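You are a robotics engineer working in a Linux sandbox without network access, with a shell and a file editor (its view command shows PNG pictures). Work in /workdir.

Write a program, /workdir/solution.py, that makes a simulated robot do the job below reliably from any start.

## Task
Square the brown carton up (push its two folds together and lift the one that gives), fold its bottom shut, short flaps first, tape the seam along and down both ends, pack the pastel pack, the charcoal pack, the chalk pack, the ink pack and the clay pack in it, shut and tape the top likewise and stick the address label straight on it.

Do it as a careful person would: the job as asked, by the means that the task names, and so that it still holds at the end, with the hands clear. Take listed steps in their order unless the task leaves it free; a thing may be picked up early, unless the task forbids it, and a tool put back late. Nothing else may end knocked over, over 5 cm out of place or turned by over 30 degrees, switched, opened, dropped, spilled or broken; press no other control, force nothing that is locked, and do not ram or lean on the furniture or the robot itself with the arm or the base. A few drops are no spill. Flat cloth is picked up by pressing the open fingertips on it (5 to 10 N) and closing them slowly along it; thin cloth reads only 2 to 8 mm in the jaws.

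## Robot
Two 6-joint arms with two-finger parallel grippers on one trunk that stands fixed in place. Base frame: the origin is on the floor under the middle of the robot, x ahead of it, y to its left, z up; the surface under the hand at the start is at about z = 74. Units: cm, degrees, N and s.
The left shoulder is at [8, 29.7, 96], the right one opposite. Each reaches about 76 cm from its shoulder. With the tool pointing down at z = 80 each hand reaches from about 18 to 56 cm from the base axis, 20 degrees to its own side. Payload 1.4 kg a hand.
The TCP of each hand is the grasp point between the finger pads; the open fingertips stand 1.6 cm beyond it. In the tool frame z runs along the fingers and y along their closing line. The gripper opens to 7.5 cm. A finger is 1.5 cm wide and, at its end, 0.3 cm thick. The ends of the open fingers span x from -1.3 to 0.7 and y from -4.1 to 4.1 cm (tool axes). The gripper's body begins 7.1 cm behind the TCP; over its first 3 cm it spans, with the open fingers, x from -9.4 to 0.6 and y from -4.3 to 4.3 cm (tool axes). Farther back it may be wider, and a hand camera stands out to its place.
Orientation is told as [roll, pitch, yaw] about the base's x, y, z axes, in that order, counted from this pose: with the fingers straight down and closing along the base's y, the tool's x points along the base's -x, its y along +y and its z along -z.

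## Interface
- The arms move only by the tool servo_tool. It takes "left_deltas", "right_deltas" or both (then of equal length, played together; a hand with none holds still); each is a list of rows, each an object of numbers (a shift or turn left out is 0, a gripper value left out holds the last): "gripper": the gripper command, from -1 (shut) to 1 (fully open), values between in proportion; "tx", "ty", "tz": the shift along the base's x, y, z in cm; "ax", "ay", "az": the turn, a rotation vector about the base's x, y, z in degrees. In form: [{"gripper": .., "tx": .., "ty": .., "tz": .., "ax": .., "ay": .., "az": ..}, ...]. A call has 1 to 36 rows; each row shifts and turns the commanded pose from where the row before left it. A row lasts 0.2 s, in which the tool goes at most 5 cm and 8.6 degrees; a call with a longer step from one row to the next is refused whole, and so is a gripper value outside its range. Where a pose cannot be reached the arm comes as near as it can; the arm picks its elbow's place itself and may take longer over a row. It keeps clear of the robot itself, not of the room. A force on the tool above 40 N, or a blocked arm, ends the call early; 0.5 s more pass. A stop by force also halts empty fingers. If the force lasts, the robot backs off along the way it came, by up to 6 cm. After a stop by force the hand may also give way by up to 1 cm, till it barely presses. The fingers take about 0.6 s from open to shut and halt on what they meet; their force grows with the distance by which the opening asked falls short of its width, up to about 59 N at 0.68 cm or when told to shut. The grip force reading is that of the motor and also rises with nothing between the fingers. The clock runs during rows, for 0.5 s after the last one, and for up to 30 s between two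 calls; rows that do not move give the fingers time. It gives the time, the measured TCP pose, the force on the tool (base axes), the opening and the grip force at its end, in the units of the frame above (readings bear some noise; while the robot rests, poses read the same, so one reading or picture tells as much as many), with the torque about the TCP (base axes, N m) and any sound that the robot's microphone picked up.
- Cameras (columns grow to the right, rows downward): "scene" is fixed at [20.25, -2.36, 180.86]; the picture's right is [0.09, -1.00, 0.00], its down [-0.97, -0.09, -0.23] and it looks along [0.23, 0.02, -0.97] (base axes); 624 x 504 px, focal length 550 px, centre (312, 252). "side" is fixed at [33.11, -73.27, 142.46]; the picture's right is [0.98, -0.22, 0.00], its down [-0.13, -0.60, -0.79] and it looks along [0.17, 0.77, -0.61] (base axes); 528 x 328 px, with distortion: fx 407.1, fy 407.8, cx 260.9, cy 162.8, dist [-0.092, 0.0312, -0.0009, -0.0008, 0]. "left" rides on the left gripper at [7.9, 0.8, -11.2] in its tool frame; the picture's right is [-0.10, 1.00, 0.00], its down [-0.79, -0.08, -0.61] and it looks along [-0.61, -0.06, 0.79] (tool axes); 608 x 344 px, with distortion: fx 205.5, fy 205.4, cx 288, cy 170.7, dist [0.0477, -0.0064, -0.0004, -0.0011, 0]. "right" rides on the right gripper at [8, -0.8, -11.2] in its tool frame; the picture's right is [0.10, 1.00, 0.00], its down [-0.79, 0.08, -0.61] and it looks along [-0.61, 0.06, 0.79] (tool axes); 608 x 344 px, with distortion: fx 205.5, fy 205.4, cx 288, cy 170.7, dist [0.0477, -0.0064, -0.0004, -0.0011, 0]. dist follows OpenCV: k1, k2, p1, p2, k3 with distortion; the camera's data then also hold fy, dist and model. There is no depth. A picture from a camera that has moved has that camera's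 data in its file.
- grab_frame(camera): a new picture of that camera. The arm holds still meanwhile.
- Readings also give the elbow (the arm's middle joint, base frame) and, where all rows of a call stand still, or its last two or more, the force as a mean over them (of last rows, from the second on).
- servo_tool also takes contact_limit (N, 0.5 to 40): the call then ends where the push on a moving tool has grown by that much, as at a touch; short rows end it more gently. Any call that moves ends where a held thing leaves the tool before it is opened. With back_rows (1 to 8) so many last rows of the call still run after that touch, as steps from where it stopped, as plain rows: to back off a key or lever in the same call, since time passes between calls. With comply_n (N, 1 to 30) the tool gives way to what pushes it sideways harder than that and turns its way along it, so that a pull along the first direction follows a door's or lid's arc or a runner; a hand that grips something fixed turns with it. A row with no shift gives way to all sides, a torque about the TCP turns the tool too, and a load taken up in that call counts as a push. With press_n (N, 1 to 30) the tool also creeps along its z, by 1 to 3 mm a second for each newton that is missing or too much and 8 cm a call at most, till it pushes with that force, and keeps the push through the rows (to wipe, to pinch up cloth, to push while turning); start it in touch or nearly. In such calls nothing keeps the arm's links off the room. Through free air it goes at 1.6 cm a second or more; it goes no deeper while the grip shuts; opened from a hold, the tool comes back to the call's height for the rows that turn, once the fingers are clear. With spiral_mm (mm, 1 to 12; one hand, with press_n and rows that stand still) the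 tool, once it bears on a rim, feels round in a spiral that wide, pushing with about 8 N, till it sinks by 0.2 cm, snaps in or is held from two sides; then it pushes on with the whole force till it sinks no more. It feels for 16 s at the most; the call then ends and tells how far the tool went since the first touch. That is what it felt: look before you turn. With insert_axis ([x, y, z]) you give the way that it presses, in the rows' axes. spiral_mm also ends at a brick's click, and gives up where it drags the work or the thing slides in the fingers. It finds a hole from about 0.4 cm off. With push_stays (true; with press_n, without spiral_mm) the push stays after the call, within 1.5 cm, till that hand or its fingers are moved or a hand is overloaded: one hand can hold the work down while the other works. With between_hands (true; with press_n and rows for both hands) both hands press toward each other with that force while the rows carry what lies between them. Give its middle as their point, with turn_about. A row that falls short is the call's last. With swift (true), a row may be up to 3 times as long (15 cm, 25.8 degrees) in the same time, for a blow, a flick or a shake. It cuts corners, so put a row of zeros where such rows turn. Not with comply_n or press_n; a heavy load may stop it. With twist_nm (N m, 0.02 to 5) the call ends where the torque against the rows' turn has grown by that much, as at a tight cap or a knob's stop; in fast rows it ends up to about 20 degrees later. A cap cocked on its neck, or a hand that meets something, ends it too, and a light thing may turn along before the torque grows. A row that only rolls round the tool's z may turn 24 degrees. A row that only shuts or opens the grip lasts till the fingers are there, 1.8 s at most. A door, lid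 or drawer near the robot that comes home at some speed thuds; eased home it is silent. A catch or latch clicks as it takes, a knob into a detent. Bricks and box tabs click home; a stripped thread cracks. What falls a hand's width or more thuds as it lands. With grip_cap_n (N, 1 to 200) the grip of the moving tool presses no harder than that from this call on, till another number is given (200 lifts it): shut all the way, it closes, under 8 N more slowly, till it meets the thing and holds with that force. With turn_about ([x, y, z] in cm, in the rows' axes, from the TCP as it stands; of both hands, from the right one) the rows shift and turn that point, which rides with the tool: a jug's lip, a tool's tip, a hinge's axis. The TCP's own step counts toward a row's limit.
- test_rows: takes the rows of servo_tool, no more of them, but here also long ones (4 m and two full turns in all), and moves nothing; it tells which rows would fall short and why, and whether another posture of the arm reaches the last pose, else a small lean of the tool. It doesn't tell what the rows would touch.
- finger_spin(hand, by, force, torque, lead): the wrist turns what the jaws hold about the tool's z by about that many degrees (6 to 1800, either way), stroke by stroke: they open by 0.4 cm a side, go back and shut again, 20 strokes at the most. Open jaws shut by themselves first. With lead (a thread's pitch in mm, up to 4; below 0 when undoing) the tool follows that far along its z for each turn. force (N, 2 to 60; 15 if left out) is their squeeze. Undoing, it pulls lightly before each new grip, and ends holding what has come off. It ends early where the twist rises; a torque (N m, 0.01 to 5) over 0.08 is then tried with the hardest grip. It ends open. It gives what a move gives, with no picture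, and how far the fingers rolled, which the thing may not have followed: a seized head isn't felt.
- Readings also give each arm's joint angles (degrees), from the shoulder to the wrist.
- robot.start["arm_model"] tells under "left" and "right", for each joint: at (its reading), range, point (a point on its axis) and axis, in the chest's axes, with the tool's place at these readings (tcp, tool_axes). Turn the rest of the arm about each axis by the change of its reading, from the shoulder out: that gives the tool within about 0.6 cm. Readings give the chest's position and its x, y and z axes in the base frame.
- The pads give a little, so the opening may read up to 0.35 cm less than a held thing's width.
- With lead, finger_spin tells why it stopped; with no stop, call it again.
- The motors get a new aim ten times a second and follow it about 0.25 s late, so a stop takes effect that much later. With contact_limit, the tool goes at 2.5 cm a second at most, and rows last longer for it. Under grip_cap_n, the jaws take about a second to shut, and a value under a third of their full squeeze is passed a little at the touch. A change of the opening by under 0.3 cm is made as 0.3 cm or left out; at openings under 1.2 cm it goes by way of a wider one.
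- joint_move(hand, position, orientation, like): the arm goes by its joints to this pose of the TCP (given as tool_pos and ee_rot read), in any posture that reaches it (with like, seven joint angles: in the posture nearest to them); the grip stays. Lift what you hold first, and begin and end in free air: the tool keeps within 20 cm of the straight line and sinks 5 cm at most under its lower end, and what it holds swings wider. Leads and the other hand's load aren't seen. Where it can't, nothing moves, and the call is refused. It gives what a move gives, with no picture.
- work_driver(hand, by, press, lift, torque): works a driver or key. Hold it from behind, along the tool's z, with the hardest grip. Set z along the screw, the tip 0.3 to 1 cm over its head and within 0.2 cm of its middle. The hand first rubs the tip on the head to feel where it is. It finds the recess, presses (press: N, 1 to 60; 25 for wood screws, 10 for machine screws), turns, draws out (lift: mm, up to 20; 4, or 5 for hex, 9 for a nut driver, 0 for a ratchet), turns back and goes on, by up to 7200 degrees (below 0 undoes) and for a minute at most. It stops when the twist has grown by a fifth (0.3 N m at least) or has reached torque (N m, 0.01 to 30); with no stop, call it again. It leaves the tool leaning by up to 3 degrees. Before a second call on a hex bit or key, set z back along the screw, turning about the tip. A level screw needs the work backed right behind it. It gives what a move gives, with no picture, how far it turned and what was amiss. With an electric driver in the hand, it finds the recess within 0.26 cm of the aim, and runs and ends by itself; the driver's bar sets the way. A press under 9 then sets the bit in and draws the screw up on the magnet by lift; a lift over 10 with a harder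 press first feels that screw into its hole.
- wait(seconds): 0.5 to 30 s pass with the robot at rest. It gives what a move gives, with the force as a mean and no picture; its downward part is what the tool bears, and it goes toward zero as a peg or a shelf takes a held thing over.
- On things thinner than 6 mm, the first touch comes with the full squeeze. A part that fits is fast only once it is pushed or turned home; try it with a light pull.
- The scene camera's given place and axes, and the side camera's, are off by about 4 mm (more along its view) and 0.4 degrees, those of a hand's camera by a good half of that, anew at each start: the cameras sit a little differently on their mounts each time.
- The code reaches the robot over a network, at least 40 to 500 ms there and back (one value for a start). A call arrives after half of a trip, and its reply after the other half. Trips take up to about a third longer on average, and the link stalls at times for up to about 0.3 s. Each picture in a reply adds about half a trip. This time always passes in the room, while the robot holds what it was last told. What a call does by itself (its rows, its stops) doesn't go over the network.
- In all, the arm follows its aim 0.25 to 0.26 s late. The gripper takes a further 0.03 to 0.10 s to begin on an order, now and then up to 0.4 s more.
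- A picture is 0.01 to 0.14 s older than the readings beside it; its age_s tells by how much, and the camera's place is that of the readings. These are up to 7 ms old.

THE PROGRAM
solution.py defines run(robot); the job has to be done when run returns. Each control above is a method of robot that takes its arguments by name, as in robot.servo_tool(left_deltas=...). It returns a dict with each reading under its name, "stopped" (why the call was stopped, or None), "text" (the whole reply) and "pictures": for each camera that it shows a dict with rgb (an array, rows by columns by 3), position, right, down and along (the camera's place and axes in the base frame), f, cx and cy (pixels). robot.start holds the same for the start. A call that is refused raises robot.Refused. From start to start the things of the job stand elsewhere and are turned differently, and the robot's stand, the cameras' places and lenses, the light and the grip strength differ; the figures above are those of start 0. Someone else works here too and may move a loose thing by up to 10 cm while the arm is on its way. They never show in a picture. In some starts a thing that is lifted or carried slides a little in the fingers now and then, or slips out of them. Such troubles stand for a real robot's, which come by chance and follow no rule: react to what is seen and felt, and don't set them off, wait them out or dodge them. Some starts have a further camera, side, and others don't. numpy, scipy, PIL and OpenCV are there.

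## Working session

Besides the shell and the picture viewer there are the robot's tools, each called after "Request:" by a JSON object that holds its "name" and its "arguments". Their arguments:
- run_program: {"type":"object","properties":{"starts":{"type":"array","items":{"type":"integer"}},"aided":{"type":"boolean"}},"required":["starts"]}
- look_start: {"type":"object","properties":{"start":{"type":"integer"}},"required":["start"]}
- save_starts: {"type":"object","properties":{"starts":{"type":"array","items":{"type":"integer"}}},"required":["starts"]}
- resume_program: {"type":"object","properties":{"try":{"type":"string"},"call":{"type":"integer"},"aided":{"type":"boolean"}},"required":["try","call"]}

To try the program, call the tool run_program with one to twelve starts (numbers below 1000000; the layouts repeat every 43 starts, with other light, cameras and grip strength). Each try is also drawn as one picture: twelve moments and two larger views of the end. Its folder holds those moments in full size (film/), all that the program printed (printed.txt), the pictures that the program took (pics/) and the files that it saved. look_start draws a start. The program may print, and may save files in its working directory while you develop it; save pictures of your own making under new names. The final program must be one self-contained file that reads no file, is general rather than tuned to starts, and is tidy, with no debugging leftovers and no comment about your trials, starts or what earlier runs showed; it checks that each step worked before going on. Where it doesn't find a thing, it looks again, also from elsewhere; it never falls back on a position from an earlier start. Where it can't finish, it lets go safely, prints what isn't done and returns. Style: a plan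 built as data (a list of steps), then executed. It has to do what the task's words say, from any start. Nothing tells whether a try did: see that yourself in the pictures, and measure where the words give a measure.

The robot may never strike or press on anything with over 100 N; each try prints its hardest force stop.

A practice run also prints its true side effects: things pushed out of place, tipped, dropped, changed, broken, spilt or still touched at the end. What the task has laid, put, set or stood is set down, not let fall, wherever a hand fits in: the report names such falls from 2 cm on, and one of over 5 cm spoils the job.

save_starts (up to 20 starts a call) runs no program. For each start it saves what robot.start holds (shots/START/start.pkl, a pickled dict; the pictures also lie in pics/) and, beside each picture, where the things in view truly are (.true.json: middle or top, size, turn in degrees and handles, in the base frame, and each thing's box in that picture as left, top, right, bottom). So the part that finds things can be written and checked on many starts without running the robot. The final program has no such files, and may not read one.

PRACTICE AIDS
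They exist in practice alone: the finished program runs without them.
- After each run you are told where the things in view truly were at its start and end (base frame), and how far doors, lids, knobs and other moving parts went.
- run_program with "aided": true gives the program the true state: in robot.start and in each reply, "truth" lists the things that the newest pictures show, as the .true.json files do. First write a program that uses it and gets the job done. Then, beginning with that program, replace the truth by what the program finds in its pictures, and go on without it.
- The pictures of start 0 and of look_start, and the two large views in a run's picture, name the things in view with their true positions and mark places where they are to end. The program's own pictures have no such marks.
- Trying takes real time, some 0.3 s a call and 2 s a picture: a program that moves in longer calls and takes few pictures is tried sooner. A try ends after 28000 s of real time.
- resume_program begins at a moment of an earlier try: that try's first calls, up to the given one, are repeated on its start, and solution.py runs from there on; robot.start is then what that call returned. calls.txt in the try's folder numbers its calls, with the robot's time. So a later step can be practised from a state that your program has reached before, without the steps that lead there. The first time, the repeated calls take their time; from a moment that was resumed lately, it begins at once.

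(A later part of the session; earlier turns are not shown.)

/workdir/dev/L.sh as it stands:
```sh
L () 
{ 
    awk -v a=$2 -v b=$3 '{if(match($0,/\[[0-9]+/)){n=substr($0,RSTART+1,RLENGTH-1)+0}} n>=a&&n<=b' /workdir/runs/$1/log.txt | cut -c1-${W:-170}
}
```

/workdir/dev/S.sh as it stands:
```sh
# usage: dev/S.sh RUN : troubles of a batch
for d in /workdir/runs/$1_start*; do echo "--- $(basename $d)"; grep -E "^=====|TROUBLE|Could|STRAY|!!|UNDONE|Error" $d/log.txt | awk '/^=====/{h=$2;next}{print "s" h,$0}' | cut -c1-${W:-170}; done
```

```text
truly, parts that move: brown carton back bottom flap turns from 90 (shut) to 0 (open) degrees: 0 at the start, -0.4 to 90.4 on the way, 90 at the end; brown carton right bottom flap turns from 90 (shut) to 0 (open) degrees: -0 at the start, -1.6 to 153.8 on the way, 89.7 at the end; brown carton back wall turns from 90 (shut) to 0 (open) degrees: 178 at the start, 45 to 178 on the way, 92.6 at the end; brown carton right wall turns from 90 (shut) to 0 (open) degrees: 2 at the start, 2 to 104.8 on the way, 87.4 at the end; brown carton front bottom flap turns from 90 (shut) to 0 (open) degrees: 0 at the start, -14.5 to 90.3 on the way, 90 at the end; brown carton left bottom flap turns from 90 (shut) to 0 (open) degrees: 0 at the start, 0 to 163.1 on the way, 89.7 at the end; brown carton left wall turns from 90 (shut) to 0 (open) degrees: 2 at the start, 2 to 135 on the way, 87.4 at the end; brown carton back top flap turns from 90 (shut) to 0 (open) degrees: 0 at the start, -10.1 to 89 on the way, 88.9 at the end

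start 66: the program ran to its end; ended at 1240 s after 841 calls; force stops 0; side effects: none; picture: runs/138_start66/film.png
truly, at the start (base frame, cm): brown carton middle [35.5, 10.2, 74.2], turned -77.0 degrees; pastel pack middle [33.2, 28.4, 75.2], turned -90.0 degrees; brown carton inside top [31.1, 9.2, 81.8], turned -77.0 degrees; charcoal pack middle [30.0, 37.7, 75.1], turned 73.0 degrees; chalk pack middle [60.7, 14.4, 75.4], turned -134.0 degrees; ink pack middle [51.8, 23.5, 76.0], turned 100.0 degrees; clay pack middle [57.6, 33.0, 75.2], turned 19.0 degrees; address label middle [67.2, -24.8, 81.5], turned -90.0 degrees; brown carton back bottom flap middle [30.1, -6.4, 75.1], turned to 0.0 degrees (shut 90.0, open 0.0); brown carton right bottom flap middle [31.3, -9.7, 74.4], turned to -0.0 degrees (shut 90.0, open 0.0); brown carton back wall middle [38.8, -4.4, 75.1], turned to 178.0 degrees (shut 90.0, open 0.0); brown carton front bottom flap middle [26.8, 8.2, 74.2], turned to 0.0 degrees (shut 90.0, open 0.0); brown carton right wall middle [39.6, -7.9, 74.4], turned to 2.0 degrees (shut 90.0, open 0.0); brown carton left bottom flap middle [26.4, 11.7, 74.8], turned to 0.0 degrees (shut 90.0, open 0.0); brown carton left wall middle [34.7, 13.6, 74.8], turned to 2.0 degrees (shut 90.0, open 0.0); brown carton back top flap middle [47.5, -2.5, 75.1], turned to 0.0 degrees (shut 90.0, open 0.0)
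truly, at the end (base frame, cm): brown carton middle [30.9, -1.4, 79.2], turned 98.0 degrees; pastel pack middle [42.0, 0.7, 75.9], turned -169.0 degrees; brown carton inside top [38.5, -0.3, 74.8], turned 98.0 degrees; charcoal pack middle [36.1, -0.7, 75.8], turned 4.0 degrees; chalk pack middle [35.1, -0.5, 78.3], turned -81.0 degrees; ink pack middle [42.3, 0.9, 79.1], turned 9.0 degrees; clay pack middle [34.8, -0.6, 80.9], turned -82.0 degrees; address label middle [67.2, -24.8, 81.5], turned -90.0 degrees; brown carton front top flap middle [30.9, -1.4, 88.1], turned to -0.0 degrees (shut 90.0, open 0.0); brown carton right top flap middle [36.9, 10.7, 87.7], turned to -0.5 degrees (shut 90.0, open 0.0); brown carton right wall middle [36.9, 10.7, 79.2], turned to 90.9 degrees (shut 90.0, open 0.0); brown carton front bottom flap middle [34.6, -0.8, 74.2], turned to 90.0 degrees (shut 90.0, open 0.0); brown carton right bottom flap middle [37.4, 6.9, 74.5], turned to 89.7 degrees (shut 90.0, open 0.0); brown carton left top flap middle [39.6, -7.7, 83.2], turned to 100.7 degrees (shut 90.0, open 0.0); brown carton back top flap middle [46.2, 0.6, 88.1], turned to -1.3 degrees (shut 90.0, open 0.0); brown carton back bottom flap middle [42.3, 0.0, 74.2], turned to 90.0 degrees (shut 90.0, open 0.0)
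truly, parts that move: brown carton back bottom flap turns from 90 (shut) to 0 (open) degrees: 0 at the start, -1.4 to 90.6 on the way, 90 at the end; brown carton right bottom flap turns from 90 (shut) to 0 (open) degrees: -0 at the start, -1.7 to 167 on the way, 89.7 at the end; brown carton back wall turns from 90 (shut) to 0 (open) degrees: 178 at the start, 45 to 178 on the way, 89.1 at the end; brown carton front bottom flap turns from 90 (shut) to 0 (open) degrees: 0 at the start, -13.6 to 90.8 on the way, 90 at the end; brown carton right wall turns from 90 (shut) to 0 (open) degrees: 2 at the start, 2 to 102.3 on the way, 90.9 at the end; brown carton left bottom flap turns from 90 (shut) to 0 (open) degrees: 0 at the start, 0 to 154.6 on the way, 89.7 at the end; brown carton left wall turns from 90 (shut) to 0 (open) degrees: 2 at the start, 2 to 135 on the way, 90.9 at the end; brown carton back top flap turns from 90 (shut) to 0 (open) degrees: 0 at the start, -2 to 5 on the way, -1.3 at the end

start 67: the program ran to its end; ended at 953 s after 553 calls; force stops 0; side effects: none; picture: runs/138_start67/film.png
truly, at the start (base frame, cm): brown carton middle [36.2, 15.8, 74.2], turned -81.0 degrees; pastel pack middle [33.3, 34.2, 75.2], turned -152.0 degrees; brown carton inside top [31.8, 15.1, 81.8], turned -81.0 degrees; charcoal pack middle [45.4, 42.2, 75.1], turned -81.0 degrees; chalk pack middle [56.2, 30.9, 75.4], turned -111.0 degrees; ink pack middle [57.0, 40.5, 76.0], turned 94.0 degrees; clay pack middle [54.3, 18.0, 75.2], turned 86.0 degrees; address label middle [65.1, -12.3, 81.5], turned -78.0 degrees; brown carton back bottom flap middle [29.7, -0.4, 75.1], turned to 0.0 degrees (shut 90.0, open 0.0); brown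 carton back wall middle [38.5, 1.0, 75.1], turned to 178.0 degrees (shut 90.0, open 0.0); brown carton front bottom flap middle [27.4, 14.4, 74.2], turned to 0.0 degrees (shut 90.0, open 0.0); brown carton left bottom flap middle [27.2, 18.0, 74.8], turned to 0.0 degrees (shut 90.0, open 0.0); brown carton left wall middle [35.6, 19.3, 74.8], turned to 2.0 degrees (shut 90.0, open 0.0); brown carton back top flap middle [47.3, 2.4, 75.1], turned to 0.0 degrees (shut 90.0, open 0.0); brown carton front top flap middle [45.0, 17.2, 74.2], turned to 0.0 degrees (shut 90.0, open 0.0); red tape gun middle [38.1, -20.9, 76.9], turned -1.0 degrees
truly, at the end (base frame, cm): brown carton middle [33.6, 0.1, 79.2], turned 87.0 degrees; pastel pack middle [44.6, -0.2, 76.1], turned 177.0 degrees; brown carton inside top [41.3, -0.3, 74.8], turned 87.0 degrees; charcoal pack middle [37.7, 1.3, 75.8], turned 177.0 degrees; chalk pack middle [56.2, 30.9, 75.4], turned -111.0 degrees; ink pack middle [57.0, 40.5, 76.0], turned 94.0 degrees; clay pack middle [54.3, 18.0, 75.2], turned 86.0 degrees; address label middle [65.1, -12.3, 81.5], turned -78.0 degrees; brown carton front top flap middle [33.7, 0.1, 88.1], turned to 0.5 degrees (shut 90.0, open 0.0); brown carton right top flap middle [41.9, 11.0, 87.7], turned to -1.5 degrees (shut 90.0, open 0.0); brown carton right wall middle [41.9, 10.9, 79.2], turned to 89.8 degrees (shut 90.0, open 0.0); brown carton front bottom flap middle [37.4, -0.1, 74.2], turned to 90.4 degrees (shut 90.0, open 0.0); yellow t-shirt middle [43.1, -42.9, 77.2], its own corners (two of the hem, then the upper outer ends) [[43.9, -54.4, 74.2], [46.4, -40.5, 74.1], [38.4, -41.8, 74.1], [45.9, -46.8, 76.3]], the middle of its top edge [42.0, -50.9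, 77.8], 20% lying open; brown carton left top flap middle [40.7, -11.5, 87.7], turned to -1.4 degrees (shut 90.0, open 0.0); brown carton right bottom flap middle [41.7, 7.1, 74.6], turned to 91.2 degrees (shut 90.0, open 0.0); brown carton back top flap middle [49.1, -0.6, 88.1], turned to -1.5 degrees (shut 90.0, open 0.0)
truly, parts that move: brown carton back bottom flap turns from 90 (shut) to 0 (open) degrees: 0 at the start, -1.4 to 90.9 on the way, 90.4 at the end; brown carton back wall turns from 90 (shut) to 0 (open) degrees: 178 at the start, 45 to 178 on the way, 90.2 at the end; brown carton front bottom flap turns from 90 (shut) to 0 (open) degrees: 0 at the start, -14.8 to 90.9 on the way, 90.4 at the end; brown carton left bottom flap turns from 90 (shut) to 0 (open) degrees: 0 at the start, -0.9 to 167.3 on the way, 91.6 at the end; brown carton left wall turns from 90 (shut) to 0 (open) degrees: 2 at the start, 2 to 135 on the way, 89.8 at the end; brown carton back top flap turns from 90 (shut) to 0 (open) degrees: 0 at the start, -1.5 to 2.5 on the way, -1.5 at the end; brown carton front top flap turns from 90 (shut) to 0 (open) degrees: 0 at the start, 0 to 1.9 on the way, 0.5 at the end; brown carton left top flap turns from 90 (shut) to 0 (open) degrees: 0 at the start, -4.4 to 0.9 on the way, -1.4 at the end

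start 68: the program ran to its end; ended at 1497 s after 1149 calls; force stops 0; side effects: none; picture: runs/138_start68/film.png
truly, at the start (base frame, cm): brown carton middle [34.4, 4.1, 74.2], turned -86.0 degrees; pastel pack middle [43.2, 26.2, 75.2], turned -165.0 degrees; brown carton inside top [29.9, 3.8, 81.8], turned -86.0 degrees; charcoal pack middle [41.2, 35.4, 75.1], turned -97.0 degrees; chalk pack middle [56.0, 12.7, 75.4], turned 177.0 degrees; ink pack middle [32.9, 20.6, 76.0], turned 167.0 degrees; clay pack middle [56.1, 29.6, 75.2], turned -93.0 degrees; address label middle [74.9, -19.6, 81.5], turned -80.0 degrees; brown carton front bottom flap middle [25.5, 3.5, 74.2], turned to 0.0 degrees (shut 90.0, open 0.0); brown carton back bottom flap middle [26.5, -11.4, 75.1], turned to 0.0 degrees (shut 90.0, open 0.0); brown carton left bottom flap middle [25.7, 7.1, 74.8], turned to 0.0 degrees (shut 90.0, open 0.0); brown carton back wall middle [35.3, -10.9, 75.1], turned to 178.0 degrees (shut 90.0, open 0.0); brown carton left wall middle [34.2, 7.6, 74.8], turned to 2.0 degrees (shut 90.0, open 0.0); brown carton front top flap middle [43.2, 4.6, 74.2], turned to 0.0 degrees (shut 90.0, open 0.0); brown carton back top flap middle [44.2, -10.3, 75.1], turned to 0.0 degrees (shut 90.0, open 0.0); brown carton left top flap middle [42.6, 8.1, 74.8], turned to 0.0 degrees (shut 90.0, open 0.0)
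truly, at the end (base frame, cm): brown carton middle [32.0, 0.2, 79.2], turned 76.0 degrees; pastel pack middle [42.6, -1.5, 75.9], turned 167.0 degrees; brown carton inside top [39.5, -1.6, 74.8], turned 76.0 degrees; charcoal pack middle [36.5, -1.1, 75.8], turned 168.0 degrees; chalk pack middle [36.3, -0.5, 78.4], turned 76.0 degrees; ink pack middle [43.5, -2.0, 79.1], turned 165.0 degrees; clay pack middle [35.6, -0.5, 80.9], turned -104.0 degrees; address label middle [37.1, -1.1, 84.5], turned -14.0 degrees; brown carton front top flap middle [35.7, -0.7, 84.3], turned to 90.5 degrees (shut 90.0, open 0.0); brown carton right top flap middle [41.4, 5.8, 83.7], turned to 93.3 degrees (shut 90.0, open 0.0); brown carton left top flap middle [37.6, -8.5, 83.3], turned to 99.8 degrees (shut 90.0, open 0.0); brown carton front bottom flap middle [35.7, -0.7, 74.2], turned to 90.0 degrees (shut 90.0, open 0.0); brown carton right wall middle [42.2, 9.6, 79.2], turned to 87.5 degrees (shut 90.0, open 0.0); brown carton back top flap middle [43.4, -1.9, 84.3], turned to 90.3 degrees (shut 90.0, open 0.0); brown carton left wall middle [36.9, -12.2, 79.2], turned to 87.5 degrees (shut 90.0, open 0.0); brown carton right bottom flap middle [41.4, 5.8, 74.5], turned to 89.7 degrees (shut 90.0, open 0.0)
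truly, parts that move: brown carton front bottom flap turns from 90 (shut) to 0 (open) degrees: 0 at the start, -14.4 to 90.6 on the way, 90 at the end; brown carton back bottom flap turns from 90 (shut) to 0 (open) degrees: 0 at the start, -0.5 to 90.6 on the way, 90 at the end; brown carton left bottom flap turns from 90 (shut) to 0 (open) degrees: 0 at the start, 0 to 168.5 on the way, 89.7 at the end; brown carton back wall turns from 90 (shut) to 0 (open) degrees: 178 at the start, 45 to 178 on the way, 92.5 at the end; brown carton left wall turns from 90 (shut) to 0 (open) degrees: 2 at the start, 2 to 135 on the way, 87.5 at the end; brown carton front top flap turns from 90 (shut) to 0 (open) degrees: 0 at the start, -1 to 90.6 on the way, 90.5 at the end; brown carton back top flap turns from 90 (shut) to 0 (open) degrees: 0 at the start, -1.8 to 90.4 on the way, 90.3 at the end; brown carton left top flap turns from 90 (shut) to 0 (open) degrees: 0 at the start, -1.2 to 169.3 on the way, 99.8 at the end

start 70: the program ran to its end; ended at 929 s after 570 calls; force stops 0; side effects: chalk pack was let fall 4 cm into its place; picture: runs/138_start70/film.png
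truly, at the start (base frame, cm): brown carton middle [34.3, 5.5, 74.2], turned -87.0 degrees; pastel pack middle [32.5, 25.6, 75.2], turned 84.0 degrees; brown carton inside top [29.9, 5.3, 81.8], turned -87.0 degrees; charcoal pack middle [43.0, 24.2, 75.1], turned 169.0 degrees; chalk pack middle [56.8, -0.7, 75.4], turned 52.0 degrees; ink pack middle [51.6, 27.2, 76.0], turned -108.0 degrees; clay pack middle [39.1, 35.2, 75.2], turned -163.0 degrees; address label middle [59.9, -24.1, 81.5], turned -77.0 degrees; red tape gun middle [36.4, -26.8, 76.9], turned 0.0 degrees; brown carton left wall middle [34.2, 9.0, 74.8], turned to 2.0 degrees (shut 90.0, open 0.0); yellow t-shirt middle [43.1, -52.9, 77.2], its own corners (two of the hem, then the upper outer ends) [[43.9, -64.4, 74.2], [46.4, -50.5, 74.1], [38.4, -51.8, 74.1], [45.9, -56.8, 76.3]], the middle of its top edge [42.0, -60.9, 77.8], 20% lying open; brown carton left top flap middle [42.6, 9.4, 74.8], turned to 0.0 degrees (shut 90.0, open 0.0); brown carton left bottom flap middle [25.7, 8.6, 74.8], turned to 0.0 degrees (shut 90.0, open 0.0); brown carton front top flap middle [43.2, 5.9, 74.2], turned to 0.0 degrees (shut 90.0, open 0.0); brown carton front bottom flap middle [25.5, 5.1, 74.2], turned to 0.0 degrees (shut 90.0, open 0.0); brown carton right bottom flap middle [26.7, -13.4, 74.4], turned to -0.0 degrees (shut 90.0, open 0.0)
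truly, at the end (base frame, cm): brown carton middle [50.5, 2.3, 79.2], turned 114.0 degrees; pastel pack middle [61.6, 7.8, 75.9], turned 24.0 degrees; charcoal pack middle [54.6, 5.5, 75.8], turned -155.0 degrees; chalk pack middle [55.2, 5.3, 78.3], turned 113.0 degrees; ink pack middle [51.6, 27.2, 76.0], turned -108.0 degrees; clay pack middle [39.1, 35.2, 75.2], turned -163.0 degrees; address label middle [59.9, -24.1, 81.5], turned -77.0 degrees; yellow t-shirt middle [43.1, -52.9, 77.2], its own corners (two of the hem, then the upper outer ends) [[43.9, -64.4, 74.2], [46.4, -50.5, 74.1], [38.4, -51.8, 74.1], [45.9, -56.8, 76.3]], the middle of its top edge [42.0, -60.9, 77.8], 20% lying open; red tape gun middle [35.1, -26.8, 76.9], turned 1.0 degrees; brown carton front top flap middle [50.4, 2.3, 88.1], turned to -1.5 degrees (shut 90.0, open 0.0); brown carton right top flap middle [52.9, 15.8, 87.7], turned to -1.4 degrees (shut 90.0, open 0.0)
truly, parts that move: brown carton left wall turns from 90 (shut) to 0 (open) degrees: 2 at the start, 2 to 135 on the way, 89.6 at the end; brown carton left top flap turns from 90 (shut) to 0 (open) degrees: 0 at the start, -3.3 to 0.2 on the way, -1.3 at the end; brown carton left bottom flap turns from 90 (shut) to 0 (open) degrees: 0 at the start, 0 to 162.7 on the way, 90 at the end; brown carton front top flap turns from 90 (shut) to 0 (open) degrees: 0 at the start, -1.5 to 1.5 on the way, -1.5 at the end; brown carton front bottom flap turns from 90 (shut) to 0 (open) degrees: 0 at the start, -14.9 to 90.7 on the way, 90.3 at the end; brown carton right bottom flap turns from 90 (shut) to 0 (open) degrees: -0 at the start, -0.7 to 158.8 on the way, 90 at the end; brown carton back bottom flap turns from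 90 (shut) to 0 (open) degrees: 0 at the start, -2.6 to 90.6 on the way, 90.3 at the end; brown carton right wall turns from 90 (shut) to 0 (open) degrees: 2 at the start, 2 to 105.3 on the way, 89.6 at the end

start 71: the program ran to its end; ended at 521 s after 349 calls; force stops 0; side effects: none; picture: runs/138_start71/film.png
truly, at the start (base frame, cm): brown carton middle [46.3, 4.1, 74.2], turned -84.0 degrees; pastel pack middle [48.9, 22.3, 75.2], turned -48.0 degrees; brown carton inside top [41.9, 3.6, 81.8], turned -84.0 degrees; charcoal pack middle [40.2, 35.6, 75.1], turned 21.0 degrees; chalk pack middle [68.7, 7.6, 75.4], turned 50.0 degrees; ink pack middle [61.3, 37.0, 76.0], turned -179.0 degrees; clay pack middle [71.9, 19.8, 75.2], turned 155.0 degrees; address label middle [75.4, -23.5, 81.5], turned -102.0 degrees; brown carton left bottom flap middle [37.5, 6.6, 74.8], turned to 0.0 degrees (shut 90.0, open 0.0); brown carton back bottom flap middle [39.1, -11.8, 75.1], turned to 0.0 degrees (shut 90.0, open 0.0); brown carton left wall middle [45.9, 7.5, 74.8], turned to 2.0 degrees (shut 90.0, open 0.0); brown carton front bottom flap middle [37.5, 3.1, 74.2], turned to 0.0 degrees (shut 90.0, open 0.0); brown carton back wall middle [47.9, -10.8, 75.1], turned to 178.0 degrees (shut 90.0, open 0.0); brown carton left top flap middle [54.3, 8.5, 74.8], turned to 0.0 degrees (shut 90.0, open 0.0); brown carton front top flap middle [55.1, 5.0, 74.2], turned to 0.0 degrees (shut 90.0, open 0.0); brown carton back top flap middle [56.7, -9.9, 75.1], turned to 0.0 degrees (shut 90.0, open 0.0)
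truly, at the end (base frame, cm): brown carton middle [46.7, 4.7, 86.6], turned 155.0 degrees; pastel pack middle [48.9, 22.3, 75.2], turned -48.0 degrees; brown carton inside top [43.4, -2.3, 91.1], turned 155.0 degrees; charcoal pack middle [40.2, 35.6, 75.1], turned 21.0 degrees; chalk pack middle [66.0, 12.6, 75.4], turned 50.0 degrees; ink pack middle [61.3, 37.0, 76.0], turned -179.0 degrees; clay pack middle [71.9, 19.8, 75.2], turned 155.0 degrees; address label middle [75.4, -23.5, 81.5], turned -102.0 degrees; brown carton back bottom flap middle [40.9, -6.2, 94.0], turned to 53.3 degrees (shut 90.0, open 0.0); brown carton right wall middle [33.0, 2.6, 86.6], turned to 87.4 degrees (shut 90.0, open 0.0); brown carton back wall middle [39.6, -9.0, 86.6], turned to 92.6 degrees (shut 90.0, open 0.0); brown carton right bottom flap middle [36.3, 0.8, 90.7], turned to 98.9 degrees (shut 90.0, open 0.0); brown carton right top flap middle [33.0, 2.6, 78.2], turned to 0.4 degrees (shut 90.0, open 0.0); brown carton front bottom flap middle [45.4, 1.9, 94.0], turned to 53.2 degrees (shut 90.0, open 0.0); brown carton left bottom flap middle [49.9, -5.1, 90.8], turned to 97.9 degrees (shut 90.0, open 0.0); brown carton back top flap middle [39.6, -8.9, 77.8], turned to 0.7 degrees (shut 90.0, open 0.0)
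truly, parts that move: brown carton left bottom flap turns from 90 (shut) to 0 (open) degrees: 0 at the start, 0 to 166.3 on the way, 97.9 at the end; brown carton back bottom flap turns from 90 (shut) to 0 (open) degrees: 0 at the start, -1.2 to 90.5 on the way, 53.3 at the end; brown carton left wall turns from 90 (shut) to 0 (open) degrees: 2 at the start, 2 to 135 on the way, 87.4 at the end; brown carton front bottom flap turns from 90 (shut) to 0 (open) degrees: 0 at the start, -13.1 to 90.8 on the way, 53.2 at the end; brown carton back wall turns from 90 (shut) to 0 (open) degrees: 178 at the start, 45 to 178 on the way, 92.6 at the end; brown carton left top flap turns from 90 (shut) to 0 (open) degrees: 0 at the start, 0 to 0.2 on the way, 0.2 at the end; brown carton front top flap turns from 90 (shut) to 0 (open) degrees: 0 at the start, -0.4 to 1.5 on the way, 0.8 at the end; brown carton back top flap turns from 90 (shut) to 0 (open) degrees: 0 at the start, 0 to 1.9 on the way, 0.7 at the end

start 72: the program ran to its end; ended at 1262 s after 967 calls; force stops 0; side effects: none; picture: runs/138_start72/film.png
truly, at the start (base frame, cm): brown carton middle [40.6, 6.0, 74.2], turned -85.0 degrees; pastel pack middle [29.2, 23.3, 75.2], turned 174.0 degrees; brown carton inside top [36.1, 5.6, 81.8], turned -85.0 degrees; charcoal pack middle [43.9, 35.9, 75.1], turned -95.0 degrees; chalk pack middle [39.6, 26.4, 75.4], turned -155.0 degrees; ink pack middle [62.1, 13.7, 76.0], turned -42.0 degrees; clay pack middle [61.2, 28.3, 75.2], turned 158.0 degrees; address label middle [66.6, -20.1, 81.5], turned -86.0 degrees; brown carton back bottom flap middle [33.0, -9.7, 75.1], turned to 0.0 degrees (shut 90.0, open 0.0); brown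 carton front bottom flap middle [31.7, 5.3, 74.2], turned to 0.0 degrees (shut 90.0, open 0.0); brown carton back wall middle [41.8, -9.0, 75.1], turned to 178.0 degrees (shut 90.0, open 0.0); brown carton left bottom flap middle [31.8, 8.8, 74.8], turned to 0.0 degrees (shut 90.0, open 0.0); brown carton right wall middle [42.1, -12.5, 74.4], turned to 2.0 degrees (shut 90.0, open 0.0); brown carton left wall middle [40.3, 9.5, 74.8], turned to 2.0 degrees (shut 90.0, open 0.0); brown carton back top flap middle [50.7, -8.2, 75.1], turned to 0.0 degrees (shut 90.0, open 0.0); brown carton right top flap middle [50.6, -11.8, 74.4], turned to -0.0 degrees (shut 90.0, open 0.0)
truly, at the end (base frame, cm): brown carton middle [33.0, 0.8, 79.2], turned 81.0 degrees; pastel pack middle [43.5, -0.8, 75.9], turned 171.0 degrees; brown carton inside top [40.6, -0.4, 74.8], turned 81.0 degrees; charcoal pack middle [37.1, -0.4, 75.8], turned 170.0 degrees; chalk pack middle [37.3, 0.2, 78.4], turned -99.0 degrees; ink pack middle [44.3, -1.2, 79.1], turned -10.0 degrees; clay pack middle [37.2, -0.1, 81.0], turned -99.0 degrees; address label middle [38.1, 0.2, 84.5], turned -11.0 degrees; brown carton front top flap middle [36.8, 0.2, 84.3], turned to 90.7 degrees (shut 90.0, open 0.0); brown carton right top flap middle [41.7, 6.9, 83.3], turned to 99.7 degrees (shut 90.0, open 0.0); brown carton left top flap middle [39.4, -7.7, 83.5], turned to 95.7 degrees (shut 90.0, open 0.0); brown carton right wall middle [42.4, 10.6, 79.2], turned to 90.4 degrees (shut 90.0, open 0.0); brown carton front bottom flap middle [36.8, 0.2, 74.2], turned to 90.0 degrees (shut 90.0, open 0.0); brown carton back top flap middle [44.4, -1.1, 84.3], turned to 90.6 degrees (shut 90.0, open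 0.0); brown carton right bottom flap middle [41.7, 6.8, 74.5], turned to 89.7 degrees (shut 90.0, open 0.0); brown carton left wall middle [38.8, -11.5, 79.2], turned to 90.4 degrees (shut 90.0, open 0.0)
truly, parts that move: brown carton back bottom flap turns from 90 (shut) to 0 (open) degrees: 0 at the start, 0 to 90.7 on the way, 90 at the end; brown carton front bottom flap turns from 90 (shut) to 0 (open) degrees: 0 at the start, -13.9 to 90.8 on the way, 90 at the end; brown carton back wall turns from 90 (shut) to 0 (open) degrees: 178 at the start, 45 to 178 on the way, 89.6 at the end; brown carton left bottom flap turns from 90 (shut) to 0 (open) degrees: 0 at the start, 0 to 166.2 on the way, 89.7 at the end; brown carton right wall turns from 90 (shut) to 0 (open) degrees: 2 at the start, 2 to 96.8 on the way, 90.4 at the end; brown carton left wall turns from 90 (shut) to 0 (open) degrees: 2 at the start, 2 to 135 on the way, 90.4 at the end; brown carton back top flap turns from 90 (shut) to 0 (open) degrees: 0 at the start, -2.1 to 90.8 on the way, 90.6 at the end; brown carton right top flap turns from 90 (shut) to 0 (open) degrees: -0 at the start, -1.5 to 168.9 on the way, 99.7 at the end

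start 74: the program ran to its end; ended at 1480 s after 1033 calls; force stops 0; side effects: none; picture: runs/138_start74/film.png
truly, at the start (base frame, cm): brown carton middle [43.8, 4.2, 74.2], turned -89.0 degrees; pastel pack middle [40.9, 23.3, 75.2], turned -24.0 degrees; brown carton inside top [39.3, 4.1, 81.8], turned -89.0 degrees; charcoal pack middle [33.5, 37.8, 75.1], turned -57.0 degrees; chalk pack middle [68.5, 10.2, 75.4], turned 62.0 degrees; ink pack middle [44.2, 40.7, 76.0], turned 83.0 degrees; clay pack middle [55.8, 36.5, 75.2], turned 130.0 degrees; address label middle [69.8, -26.3, 81.5], turned -96.0 degrees; brown carton back bottom flap middle [35.3, -11.0, 75.1], turned to 0.0 degrees (shut 90.0, open 0.0); brown carton back wall middle [44.2, -10.8, 75.1], turned to 178.0 degrees (shut 90.0, open 0.0); brown carton right wall middle [44.2, -14.3, 74.4], turned to 2.0 degrees (shut 90.0, open 0.0); brown carton front bottom flap middle [34.9, 4.0, 74.2], turned to 0.0 degrees (shut 90.0, open 0.0); brown carton left bottom flap middle [35.2, 7.5, 74.8], turned to 0.0 degrees (shut 90.0, open 0.0); brown carton left wall middle [43.7, 7.7, 74.8], turned to 2.0 degrees (shut 90.0, open 0.0); brown carton back top flap middle [53.0, -10.6, 75.1], turned to 0.0 degrees (shut 90.0, open 0.0); brown carton front top flap middle [52.6, 4.4, 74.2], turned to 0.0 degrees (shut 90.0, open 0.0)
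truly, at the end (base frame, cm): brown carton middle [32.8, 0.3, 79.2], turned 79.0 degrees; pastel pack middle [43.2, -1.3, 75.9], turned 170.0 degrees; brown carton inside top [40.3, -1.1, 74.8], turned 79.0 degrees; charcoal pack middle [37.0, 0.4, 75.8], turned 169.0 degrees; chalk pack middle [37.2, -0.2, 78.4], turned 80.0 degrees; ink pack middle [44.3, -1.4, 79.1], turned -10.0 degrees; clay pack middle [36.9, -0.3, 81.0], turned 78.0 degrees; address label middle [38.7, -0.8, 84.6], turned -12.0 degrees; brown carton front top flap middle [36.6, -0.4, 84.3], turned to 90.3 degrees (shut 90.0, open 0.0); brown carton right top flap middle [41.9, 6.3, 83.8], turned to 92.2 degrees (shut 90.0, open 0.0); brown carton left top flap middle [38.9, -8.1, 83.6], turned to 94.3 degrees (shut 90.0, open 0.0); brown carton front bottom flap middle [36.6, -0.4, 74.2], turned to 90.0 degrees (shut 90.0, open 0.0); brown carton right wall middle [42.6, 10.1, 79.2], turned to 88.0 degrees (shut 90.0, open 0.0); brown carton back top flap middle [44.2, -1.4, 84.3], turned to 90.0 degrees (shut 90.0, open 0.0); brown carton right bottom flap middle [41.9, 6.3, 74.5], turned to 89.7 degrees (shut 90.0, open 0.0); brown carton left wall middle [38.3, -11.9, 79.2], turned to 88.0 degrees (shut 90.0, open 0.0)
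truly, parts that move: brown carton back bottom flap turns from 90 (shut) to 0 (open) degrees: 0 at the start, -1.5 to 90.5 on the way, 90 at the end; brown carton back wall turns from 90 (shut) to 0 (open) degrees: 178 at the start, 45 to 178 on the way, 92 at the end; brown carton right wall turns from 90 (shut) to 0 (open) degrees: 2 at the start, 2 to 99.3 on the way, 88 at the end; brown carton front bottom flap turns from 90 (shut) to 0 (open) degrees: 0 at the start, -12.3 to 90.7 on the way, 90 at the end; brown carton left bottom flap turns from 90 (shut) to 0 (open) degrees: 0 at the start, 0 to 168.6 on the way, 89.7 at the end; brown carton left wall turns from 90 (shut) to 0 (open) degrees: 2 at the start, 2 to 135 on the way, 88 at the end; brown carton back top flap turns from 90 (shut) to 0 (open) degrees: 0 at the start, -1.5 to 90.4 on the way, 90 at the end; brown carton front top flap turns from 90 (shut) to 0 (open) degrees: 0 at the start, -1.2 to 90.5 on the way, 90.3 at the end

start 75: the program ran to its end; ended at 1683 s after 995 calls; force stops 0; side effects: none; picture: runs/138_start75/film.png
truly, at the start (base frame, cm): brown carton middle [36.3, 3.9, 74.2], turned -78.0 degrees; pastel pack middle [31.6, 23.3, 75.2], turned -2.0 degrees; brown carton inside top [31.9, 2.9, 81.8], turned -78.0 degrees; charcoal pack middle [35.9, 36.9, 75.1], turned -73.0 degrees; chalk pack middle [56.4, 15.8, 75.4], turned -71.0 degrees; ink pack middle [46.3, 36.2, 76.0], turned 165.0 degrees; clay pack middle [49.3, 25.6, 75.2], turned -134.0 degrees; address label middle [67.7, -17.5, 81.5], turned -94.0 degrees; brown carton front bottom flap middle [27.6, 1.9, 74.2], turned to 0.0 degrees (shut 90.0, open 0.0); brown carton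 left bottom flap middle [27.3, 5.5, 74.8], turned to 0.0 degrees (shut 90.0, open 0.0); brown carton back bottom flap middle [30.8, -12.7, 75.1], turned to 0.0 degrees (shut 90.0, open 0.0); brown carton left wall middle [35.5, 7.3, 74.8], turned to 2.0 degrees (shut 90.0, open 0.0); brown carton back wall middle [39.5, -10.8, 75.1], turned to 178.0 degrees (shut 90.0, open 0.0); brown carton left top flap middle [43.8, 9.1, 74.8], turned to 0.0 degrees (shut 90.0, open 0.0); brown carton front top flap middle [45.0, 5.8, 74.2], turned to 0.0 degrees (shut 90.0, open 0.0); brown carton back top flap middle [48.2, -8.9, 75.1], turned to 0.0 degrees (shut 90.0, open 0.0)
truly, at the end (base frame, cm): brown carton middle [32.0, 3.1, 79.2], turned 79.0 degrees; pastel pack middle [42.1, 1.5, 75.9], turned -12.0 degrees; brown carton inside top [39.5, 1.6, 74.8], turned 79.0 degrees; charcoal pack middle [35.9, 3.4, 75.8], turned 168.0 degrees; chalk pack middle [36.3, 2.7, 78.4], turned -101.0 degrees; ink pack middle [43.4, 1.6, 79.1], turned -9.0 degrees; clay pack middle [35.7, 2.3, 81.0], turned -102.0 degrees; address label middle [36.7, 2.1, 84.4], turned -13.0 degrees; brown carton front top flap middle [35.7, 2.3, 84.2], turned to 91.1 degrees (shut 90.0, open 0.0); brown carton right top flap middle [41.0, 8.9, 83.2], turned to 101.5 degrees (shut 90.0, open 0.0); brown carton left top flap middle [38.0, -5.7, 83.1], turned to 101.9 degrees (shut 90.0, open 0.0); brown carton front bottom flap middle [35.7, 2.3, 74.2], turned to 90.0 degrees (shut 90.0, open 0.0); brown carton right wall middle [41.7, 12.6, 79.2], turned to 89.8 degrees (shut 90.0, open 0.0); brown carton back top flap middle [43.3, 0.9, 84.2], turned to 91.0 degrees (shut 90.0, open 0.0); brown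 carton right bottom flap middle [41.0, 8.8, 74.5], turned to 89.7 degrees (shut 90.0, open 0.0); brown carton left wall middle [37.3, -9.4, 79.2], turned to 89.8 degrees (shut 90.0, open 0.0)
truly, parts that move: brown carton front bottom flap turns from 90 (shut) to 0 (open) degrees: 0 at the start, -13.8 to 90.9 on the way, 90 at the end; brown carton left bottom flap turns from 90 (shut) to 0 (open) degrees: 0 at the start, 0 to 166.2 on the way, 89.7 at the end; brown carton back bottom flap turns from 90 (shut) to 0 (open) degrees: 0 at the start, -1.7 to 90.9 on the way, 90 at the end; brown carton left wall turns from 90 (shut) to 0 (open) degrees: 2 at the start, 2 to 135 on the way, 89.8 at the end; brown carton back wall turns from 90 (shut) to 0 (open) degrees: 178 at the start, 45 to 178 on the way, 90.2 at the end; brown carton left top flap turns from 90 (shut) to 0 (open) degrees: 0 at the start, -1.5 to 168 on the way, 101.9 at the end; brown carton front top flap turns from 90 (shut) to 0 (open) degrees: 0 at the start, -1.8 to 91.3 on the way, 91.1 at the end; brown carton back top flap turns from 90 (shut) to 0 (open) degrees: 0 at the start, -1.2 to 91.3 on the way, 91 at the end

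start 76: the program ran to its end; ended at 1542 s after 1033 calls; force stops 0; side effects: none; picture: runs/138_start76/film.png
truly, at the start (base frame, cm): brown carton middle [45.7, 9.4, 74.2], turned -87.0 degrees; pastel pack middle [47.9, 31.4, 75.2], turned -123.0 degrees; brown carton inside top [41.2, 9.1, 81.8], turned -87.0 degrees; charcoal pack middle [35.6, 31.7, 75.1], turned 169.0 degrees; chalk pack middle [63.8, 10.4, 75.4], turned 27.0 degrees; ink pack middle [44.9, 42.2, 76.0], turned 73.0 degrees; clay pack middle [64.4, 23.0, 75.2], turned 26.0 degrees; address label middle [68.4, -13.7, 81.5], turned -78.0 degrees; brown carton left bottom flap middle [37.0, 12.4, 74.8], turned to 0.0 degrees (shut 90.0, open 0.0); brown carton front bottom flap middle [36.8, 8.9, 74.2], turned to 0.0 degrees (shut 90.0, open 0.0); yellow t-shirt middle [48.1, -47.9, 77.2], its own corners (two of the hem, then the upper outer ends) [[48.9, -59.4, 74.2], [51.4, -45.5, 74.1], [43.4, -46.8, 74.1], [50.9, -51.8, 76.3]], the middle of its top edge [47.0, -55.9, 77.8], 20% lying open; red tape gun middle [42.7, -25.2, 76.9], turned -8.0 degrees; brown carton left wall middle [45.5, 12.9, 74.8], turned to 2.0 degrees (shut 90.0, open 0.0); brown carton left top flap middle [54.0, 13.3, 74.8], turned to 0.0 degrees (shut 90.0, open 0.0); brown carton front top flap middle [54.5, 9.8, 74.2], turned to 0.0 degrees (shut 90.0, open 0.0); brown carton right bottom flap middle [38.1, -9.5, 74.4], turned to -0.0 degrees (shut 90.0, open 0.0)
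truly, at the end (base frame, cm): brown carton middle [32.1, 2.1, 79.2], turned 79.0 degrees; address label middle [36.9, 1.7, 84.5], turned -12.0 degrees; brown carton front top flap middle [35.8, 1.4, 84.3], turned to 90.6 degrees (shut 90.0, open 0.0); brown carton right top flap middle [41.0, 8.0, 83.7], turned to 93.5 degrees (shut 90.0, open 0.0); brown carton left top flap middle [38.2, -6.5, 83.6], turned to 94.8 degrees (shut 90.0, open 0.0); brown carton front bottom flap middle [35.8, 1.4, 74.2], turned to 90.0 degrees (shut 90.0, open 0.0); brown carton right wall middle [41.7, 11.7, 79.2], turned to 89.3 degrees (shut 90.0, open 0.0); brown carton back top flap middle [43.4, 0.1, 84.3], turned to 90.5 degrees (shut 90.0, open 0.0); brown carton right bottom flap middle [41.0, 8.0, 74.5], turned to 89.7 degrees (shut 90.0, open 0.0); brown carton left wall middle [37.6, -10.3, 79.2], turned to 89.3 degrees (shut 90.0, open 0.0); brown carton back bottom flap middle [43.4, 0.1, 74.2], turned to 90.0 degrees (shut 90.0, open 0.0); brown carton back wall middle [47.2, -0.6, 79.2], turned to 90.7 degrees (shut 90.0, open 0.0); yellow t-shirt middle [48.1, -47.9, 77.2], its own corners (two of the hem, then the upper outer ends) [[48.9, -59.4, 74.2], [51.4, -45.5, 74.1], [43.4, -46.8, 74.1], [50.9, -51.8, 76.3]], the middle of its top edge [47.0, -55.9, 77.8], 20% lying open
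truly, parts that move: brown carton left bottom flap turns from 90 (shut) to 0 (open) degrees: 0 at the start, 0 to 163.9 on the way, 89.7 at the end; brown carton front bottom flap turns from 90 (shut) to 0 (open) degrees: 0 at the start, -14.1 to 90.8 on the way, 90 at the end; brown carton left wall turns from 90 (shut) to 0 (open) degrees: 2 at the start, 2 to 135 on the way, 89.3 at the end; brown carton left top flap turns from 90 (shut) to 0 (open) degrees: 0 at the start, -1.1 to 158.1 on the way, 94.8 at the end; brown carton front top flap turns from 90 (shut) to 0 (open) degrees: 0 at the start, -0.5 to 90.9 on the way, 90.6 at the end; brown carton right bottom flap turns from 90 (shut) to 0 (open) degrees: -0 at the start, -1 to 163.1 on the way, 89.7 at the end; brown carton back bottom flap turns from 90 (shut) to 0 (open) degrees: 0 at the start, -1 to 90.8 on the way, 90 at the end; brown carton right wall turns from 90 (shut) to 0 (open) degrees: 2 at the start, 2 to 97.3 on the way, 89.3 at the end
```

```bash
cd /workdir; bash dev/S.sh 138
```

```text
--- 138_start62
s24 TROUBLE [815] Failed tape:260 > tape_up_first_end:211
s24 Could not tape the top: the roller did not get over the first edge
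s29 UNDONE []
--- 138_start63
s4    !! [55] stopped in row 7 (right hand): the held thing left the tool; the commanded pose is now the measured one
s4 TROUBLE [55] Failed turn_gun:97 > fetch_gun:91 > take_gun:53 > line:276 > follow:273 > play:238
s4 Could not lay the gun ready: the move was stopped: stopped in row 7 (right hand): the held thing left the tool; the commanded pose is now the measured one
s25 TROUBLE [940] Failed check_tape:301
s25 Could not check the top's tape: the tape does not cover the right end
s26    !! [1143] stopped in row 1 (right hand): the force on the tool passed its limit at 43 N (the readings are from after the
s29 UNDONE []
--- 138_start65
s19 [581 t766] STRAYED left [0.9 1.5 5.7] [-2.6 -3.3  2.5] 
s19 [582 t770] STRAYED left [ 5.6 -2.5  5.3] [ -7.1 -12.3  -0.1] 
s19    !! [583] stopped in row 13 (left hand): the force on the tool passed its limit at 220 N (the readings are from after th
s19 TROUBLE [583] Failed pack:252 > seize:142 > reach_for:130 > travel:349
s19 Could not pack the clay pack: the move was stopped: stopped in row 13 (left hand): the force on the tool passed its limit at 220 N (the readings are from after the st
s29 UNDONE []
--- 138_start66
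s12    !! [337] ["right hand out of reach, approached as far as the arm can: row 2 (row 2: the arm would meet the robot's body; short by 0.3 cm and 0.0 degrees)"]
s12    !! [339] ["right hand out of reach, approached as far as the arm can: row 1 (row 1: the arm would meet the robot's body; short by 0.4 cm and 0.0 degrees)"]
s12    !! [340] ["right hand out of reach, approached as far as the arm can: row 1 (row 1: the arm would meet the robot's body; short by 0.4 cm and 0.0 degrees)"]
s12    !! [342] ["right hand out of reach, approached as far as the arm can: row 1 (row 1: the arm would meet the robot's body; short by 0.4 cm and 0.0 degrees)"]
s12    !! [343] ["right hand out of reach, approached as far as the arm can: row 1 (row 1: the arm would meet the robot's body; short by 0.4 cm and 0.0 degrees)"]
s12    !! [345] ["right hand out of reach, approached as far as the arm can: row 1 (row 1: the arm would meet the robot's body; short by 0.4 cm and 0.0 degrees)"]
s12    !! [346] ["right hand out of reach, approached as far as the arm can: row 1 (row 1: the arm would meet the robot's body; short by 0.4 cm and 0.0 degrees)"]
s12    !! [348] ["right hand out of reach, approached as far as the arm can: row 1 (row 1: the arm would meet the robot's body; short by 0.4 cm and 0.0 degrees)"]
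s12    !! [349] ["right hand out of reach, approached as far as the arm can: row 1 (row 1: the arm would meet the robot's body; short by 0.4 cm and 0.0 degrees)"]
s12 TROUBLE [354] Failed tape:264 > tape_down_second_end:238
s12 Could not tape the bottom: the roller slipped back over the edge
s20    !! [768] ['right hand out of reach, approached as far as the arm can: row 6 (row 6: the arm would meet the other arm; short by 0.5 cm and 0.0 degrees)']
s20 TROUBLE [768] Failed fold_short:173 > finish:151 > line:276 > follow:273 > play:238
s20 Could not fold the top's right short flap: the move was stopped: out of reach
s20    !! [792] ['right hand out of reach, approached as far as the arm can: row 5 (row 5: the arm would meet the other arm; short by 0.5 cm and 0.0 degrees)']
s20 TROUBLE [792] Failed fold_short:173 > finish:151 > line:276 > follow:273 > play:238
s20 Could not fold the top's right short flap: the move was stopped: out of reach
s20    !! [816] ['right hand out of reach, approached as far as the arm can: row 6 (row 6: the arm would meet the other arm; short by 1.7 cm and 0.0 degrees)']
s20 TROUBLE [816] Failed fold_short:173 > finish:151 > line:276 > follow:273 > play:238
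s20 Could not fold the top's right short flap: the move was stopped: out of reach
s29 UNDONE ["fold the top's right short flap", "fold the top's left short flap", "fold the top's far long flap", "fold the top's near long flap", 'tape the top', "check t
--- 138_start67
s16 TROUBLE [490] Failed pack:255
s16 Could not pack the charcoal pack: the charcoal pack is not in the carton
s16 TROUBLE [505] Failed pack:251 > find:120
s16 Could not pack the charcoal pack: the charcoal is nowhere to be seen
s16 TROUBLE [520] Failed pack:251 > find:120
s16 Could not pack the charcoal pack: the charcoal is nowhere to be seen
s29 UNDONE ['pack the charcoal pack', 'pack the chalk pack', 'pack the ink pack', 'pack the clay pack', "fold the top's right short flap", "fold the top's left short flap
--- 138_start68
s24    !! [837] ["right hand out of reach, approached as far as the arm can: row 1 (row 1: the arm would meet the robot's body; short by 0.7 cm and 1.0 degrees)"]
s24    !! [838] ["right hand out of reach, approached as far as the arm can: row 1 (row 1: the arm would meet the robot's body; short by 0.8 cm and 1.0 degrees)"]
s24    !! [839] ["right hand out of reach, approached as far as the arm can: row 1 (row 1: the arm would meet the robot's body; short by 0.7 cm and 1.0 degrees)"]
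s24 TROUBLE [839] Failed tape:264 > tape_down_second_end:234 > go:183 > line:276 > follow:273 > play:238
s24 Could not tape the top: the move was stopped: out of reach
s24    !! [843] ["right hand out of reach, approached as far as the arm can: row 1 (row 1: the arm would meet the robot's body; short by 0.8 cm and 0.0 degrees)"]
s24    !! [844] ["right hand out of reach, approached as far as the arm can: row 1 (row 1: the arm would meet the robot's body; short by 1.4 cm and 0.0 degrees)"]
s24    !! [845] ["right hand out of reach, approached as far as the arm can: row 1 (row 1: the arm would meet the robot's body; short by 1.8 cm and 0.0 degrees)"]
s29 UNDONE []
--- 138_start70
s17    !! [533] stopped in row 6 (left hand): the held thing left the tool; the commanded pose is now the measured one
s17 TROUBLE [533] Failed pack:252 > stow:233 > lower_pack:203 > line:276 > follow:273 > play:238
s17 Could not pack the chalk pack: the move was stopped: stopped in row 6 (left hand): the held thing left the tool; the commanded pose is now the measured one
s17 TROUBLE [545] Failed pack:250 > steer:281 > choose_clamp:264
s17 Could not pack the chalk pack: the carton is out of reach
s17 TROUBLE [548] Failed pack:250 > steer:281 > choose_clamp:264
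s17 Could not pack the chalk pack: the carton is out of reach
s29 UNDONE ['pack the chalk pack', 'pack the ink pack', 'pack the clay pack', "fold the top's right short flap", "fold the top's left short flap", "fold the top's far lon
--- 138_start71
s12    !! [288] stopped in row 31 (right hand): the held thing left the tool; the commanded pose is now the measured one
s12 TROUBLE [288] Failed tape:260 > tape_up_first_end:193 > travel:349
s12 Could not tape the bottom: the move was stopped: stopped in row 31 (right hand): the held thing left the tool; the commanded pose is now the measured one
s12 [292 t446] STRAYED left [ 3.2 -4.2  5.3] [-10.9  -9.5  -0.7] 
s12 TROUBLE [306] Failed tape:252 > fetch_gun:87 > find:120
s12 Could not tape the bottom: the gun is nowhere to be seen
s12 TROUBLE [321] Failed tape:252 > fetch_gun:87 > find:120
s12 Could not tape the bottom: the gun is nowhere to be seen
s29 TROUBLE [335] Failed return_gun:103 > fetch_gun:87 > find:120
s29 Could not put the gun back: the gun is nowhere to be seen
s29 TROUBLE [349] Failed return_gun:103 > fetch_gun:87 > find:120
--- 138_start72
s29 UNDONE []
--- 138_start74
s29 UNDONE []
--- 138_start75
s7    !! [124] ["left hand out of reach, approached as far as the arm can: row 1 (row 1: the arm can't take that pose from this posture; short by 0.0 cm and 3.0 degrees)"
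s12    !! [338] ["right hand out of reach, approached as far as the arm can: row 2 (row 2: the arm would meet the robot's body; short by 0.5 cm and 2.0 degrees)"]
s29 UNDONE []
--- 138_start76
s18    !! [557] stopped in row 7 (left hand): the held thing left the tool; the commanded pose is now the measured one
s18 TROUBLE [557] Failed pack:252 > stow:225 > travel:349
s18 Could not pack the ink pack: the move was stopped: stopped in row 7 (left hand): the held thing left the tool; the commanded pose is now the measured one
s29 UNDONE []
```

```bash
cd /workdir; . dev/L.sh; L 138_start65 566 592; grep -E "^(57[0-9]|58[0-5])\b" runs/138_start65/calls.txt | cut -c1-250; ls runs/138_start65/pics | head -3
```

```text
[569 t753] stowed ink 0.6 [-2.5  1.3  3. ] | s 0.7 b 4.2 z [77.1, 83.0] yaw 1 tilt 16
[574 t760] seek carton [40.3  0.6 87.3 92.3] err [ 0.2 -0.3  1.3] shear 87 bb90 fb90 rb90
[577 t760] berth ink None | s 1.2 b 3.8 z [77.1, 81.1] yaw 5 tilt 0
[578 t760] seek ink None 
CHECKPOINT 18 call 578 t 760.6
===== 19 pack the clay pack
[579 t760] seek carton [40.3  0.6 87.3 92.2] err [ 0.2 -0.3  1.3] shear 87 bb90 fb90 rb90
[580 t760] seek clay [ 57.6  10.9 251.7] err [ 0.1 -0.3 -2.3]
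   route left [580] clearance [4.8 4.8 4.7 4.5 4.2 4.  3.8 3.6 2.9 0.9 0.5]
[581 t766] STRAYED left [0.9 1.5 5.7] [-2.6 -3.3  2.5] 
   route left [581] clearance [1.3 1.9 2.5 3.3 3.5 3.6 3.8 3.7 2.2 1.5 0.5]
[582 t770] STRAYED left [ 5.6 -2.5  5.3] [ -7.1 -12.3  -0.1] 
   route left [582] clearance [-3.  -1.9 -0.4  1.3  2.2  2.7  3.3  3.1  1.8  1.   0.5]
   !! [583] stopped in row 13 (left hand): the force on the tool passed its limit at 220 N (the readings are from after th
[583]  l t774.6 p[53.8  9.9 77.5] e[-9.2  0.2 -7.7] r[11. 18. -5.] m3 F[ 2.8 -0.9  2.5] w7.08
[583]  r t774.6 p[ 10.7 -46.9  98.9] e[-0.3  0.1 -0.1] r[ 0. -1.  1.] m9 F[ 0.5  0.3 -0.1] w0.0
TROUBLE [583] Failed pack:252 > seize:142 > reach_for:130 > travel:349
Could not pack the clay pack: the move was stopped: stopped in row 13 (left hand): the force on the tool passed its limit at 220 N (the readings are from after the stop);
   route left [586] clearance [-1.3 -1.3  3.1  3.7  4.2  4.5  4.7  4.8  4.8  4.8  4.7]
===== 19 pack the clay pack
[589 t783] seek carton [34.  -7.5 84.1 91.8] 
   route left [589] clearance [ 4.7  4.7  4.6  4.5  4.6  4.2  3.4  2.5  1.   0.2 -0.2]
570 755.3 s servo_tool
571 756.8 s servo_tool
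572 758.4 s servo_tool
573 760.6 s servo_tool
574 760.6 s grab_frame
575 761.2 s grab_frame
576 761.5 s grab_frame
577 761.5 s grab_frame
578 761.6 s grab_frame
579 761.9 s grab_frame
580 762.5 s grab_frame
581 766.8 s servo_tool
582 770.9 s servo_tool
583 774.6 s servo_tool
584 775.3 s servo_tool
585 776.9 s servo_tool
000_left.json
000_left.png
000_right.json
```

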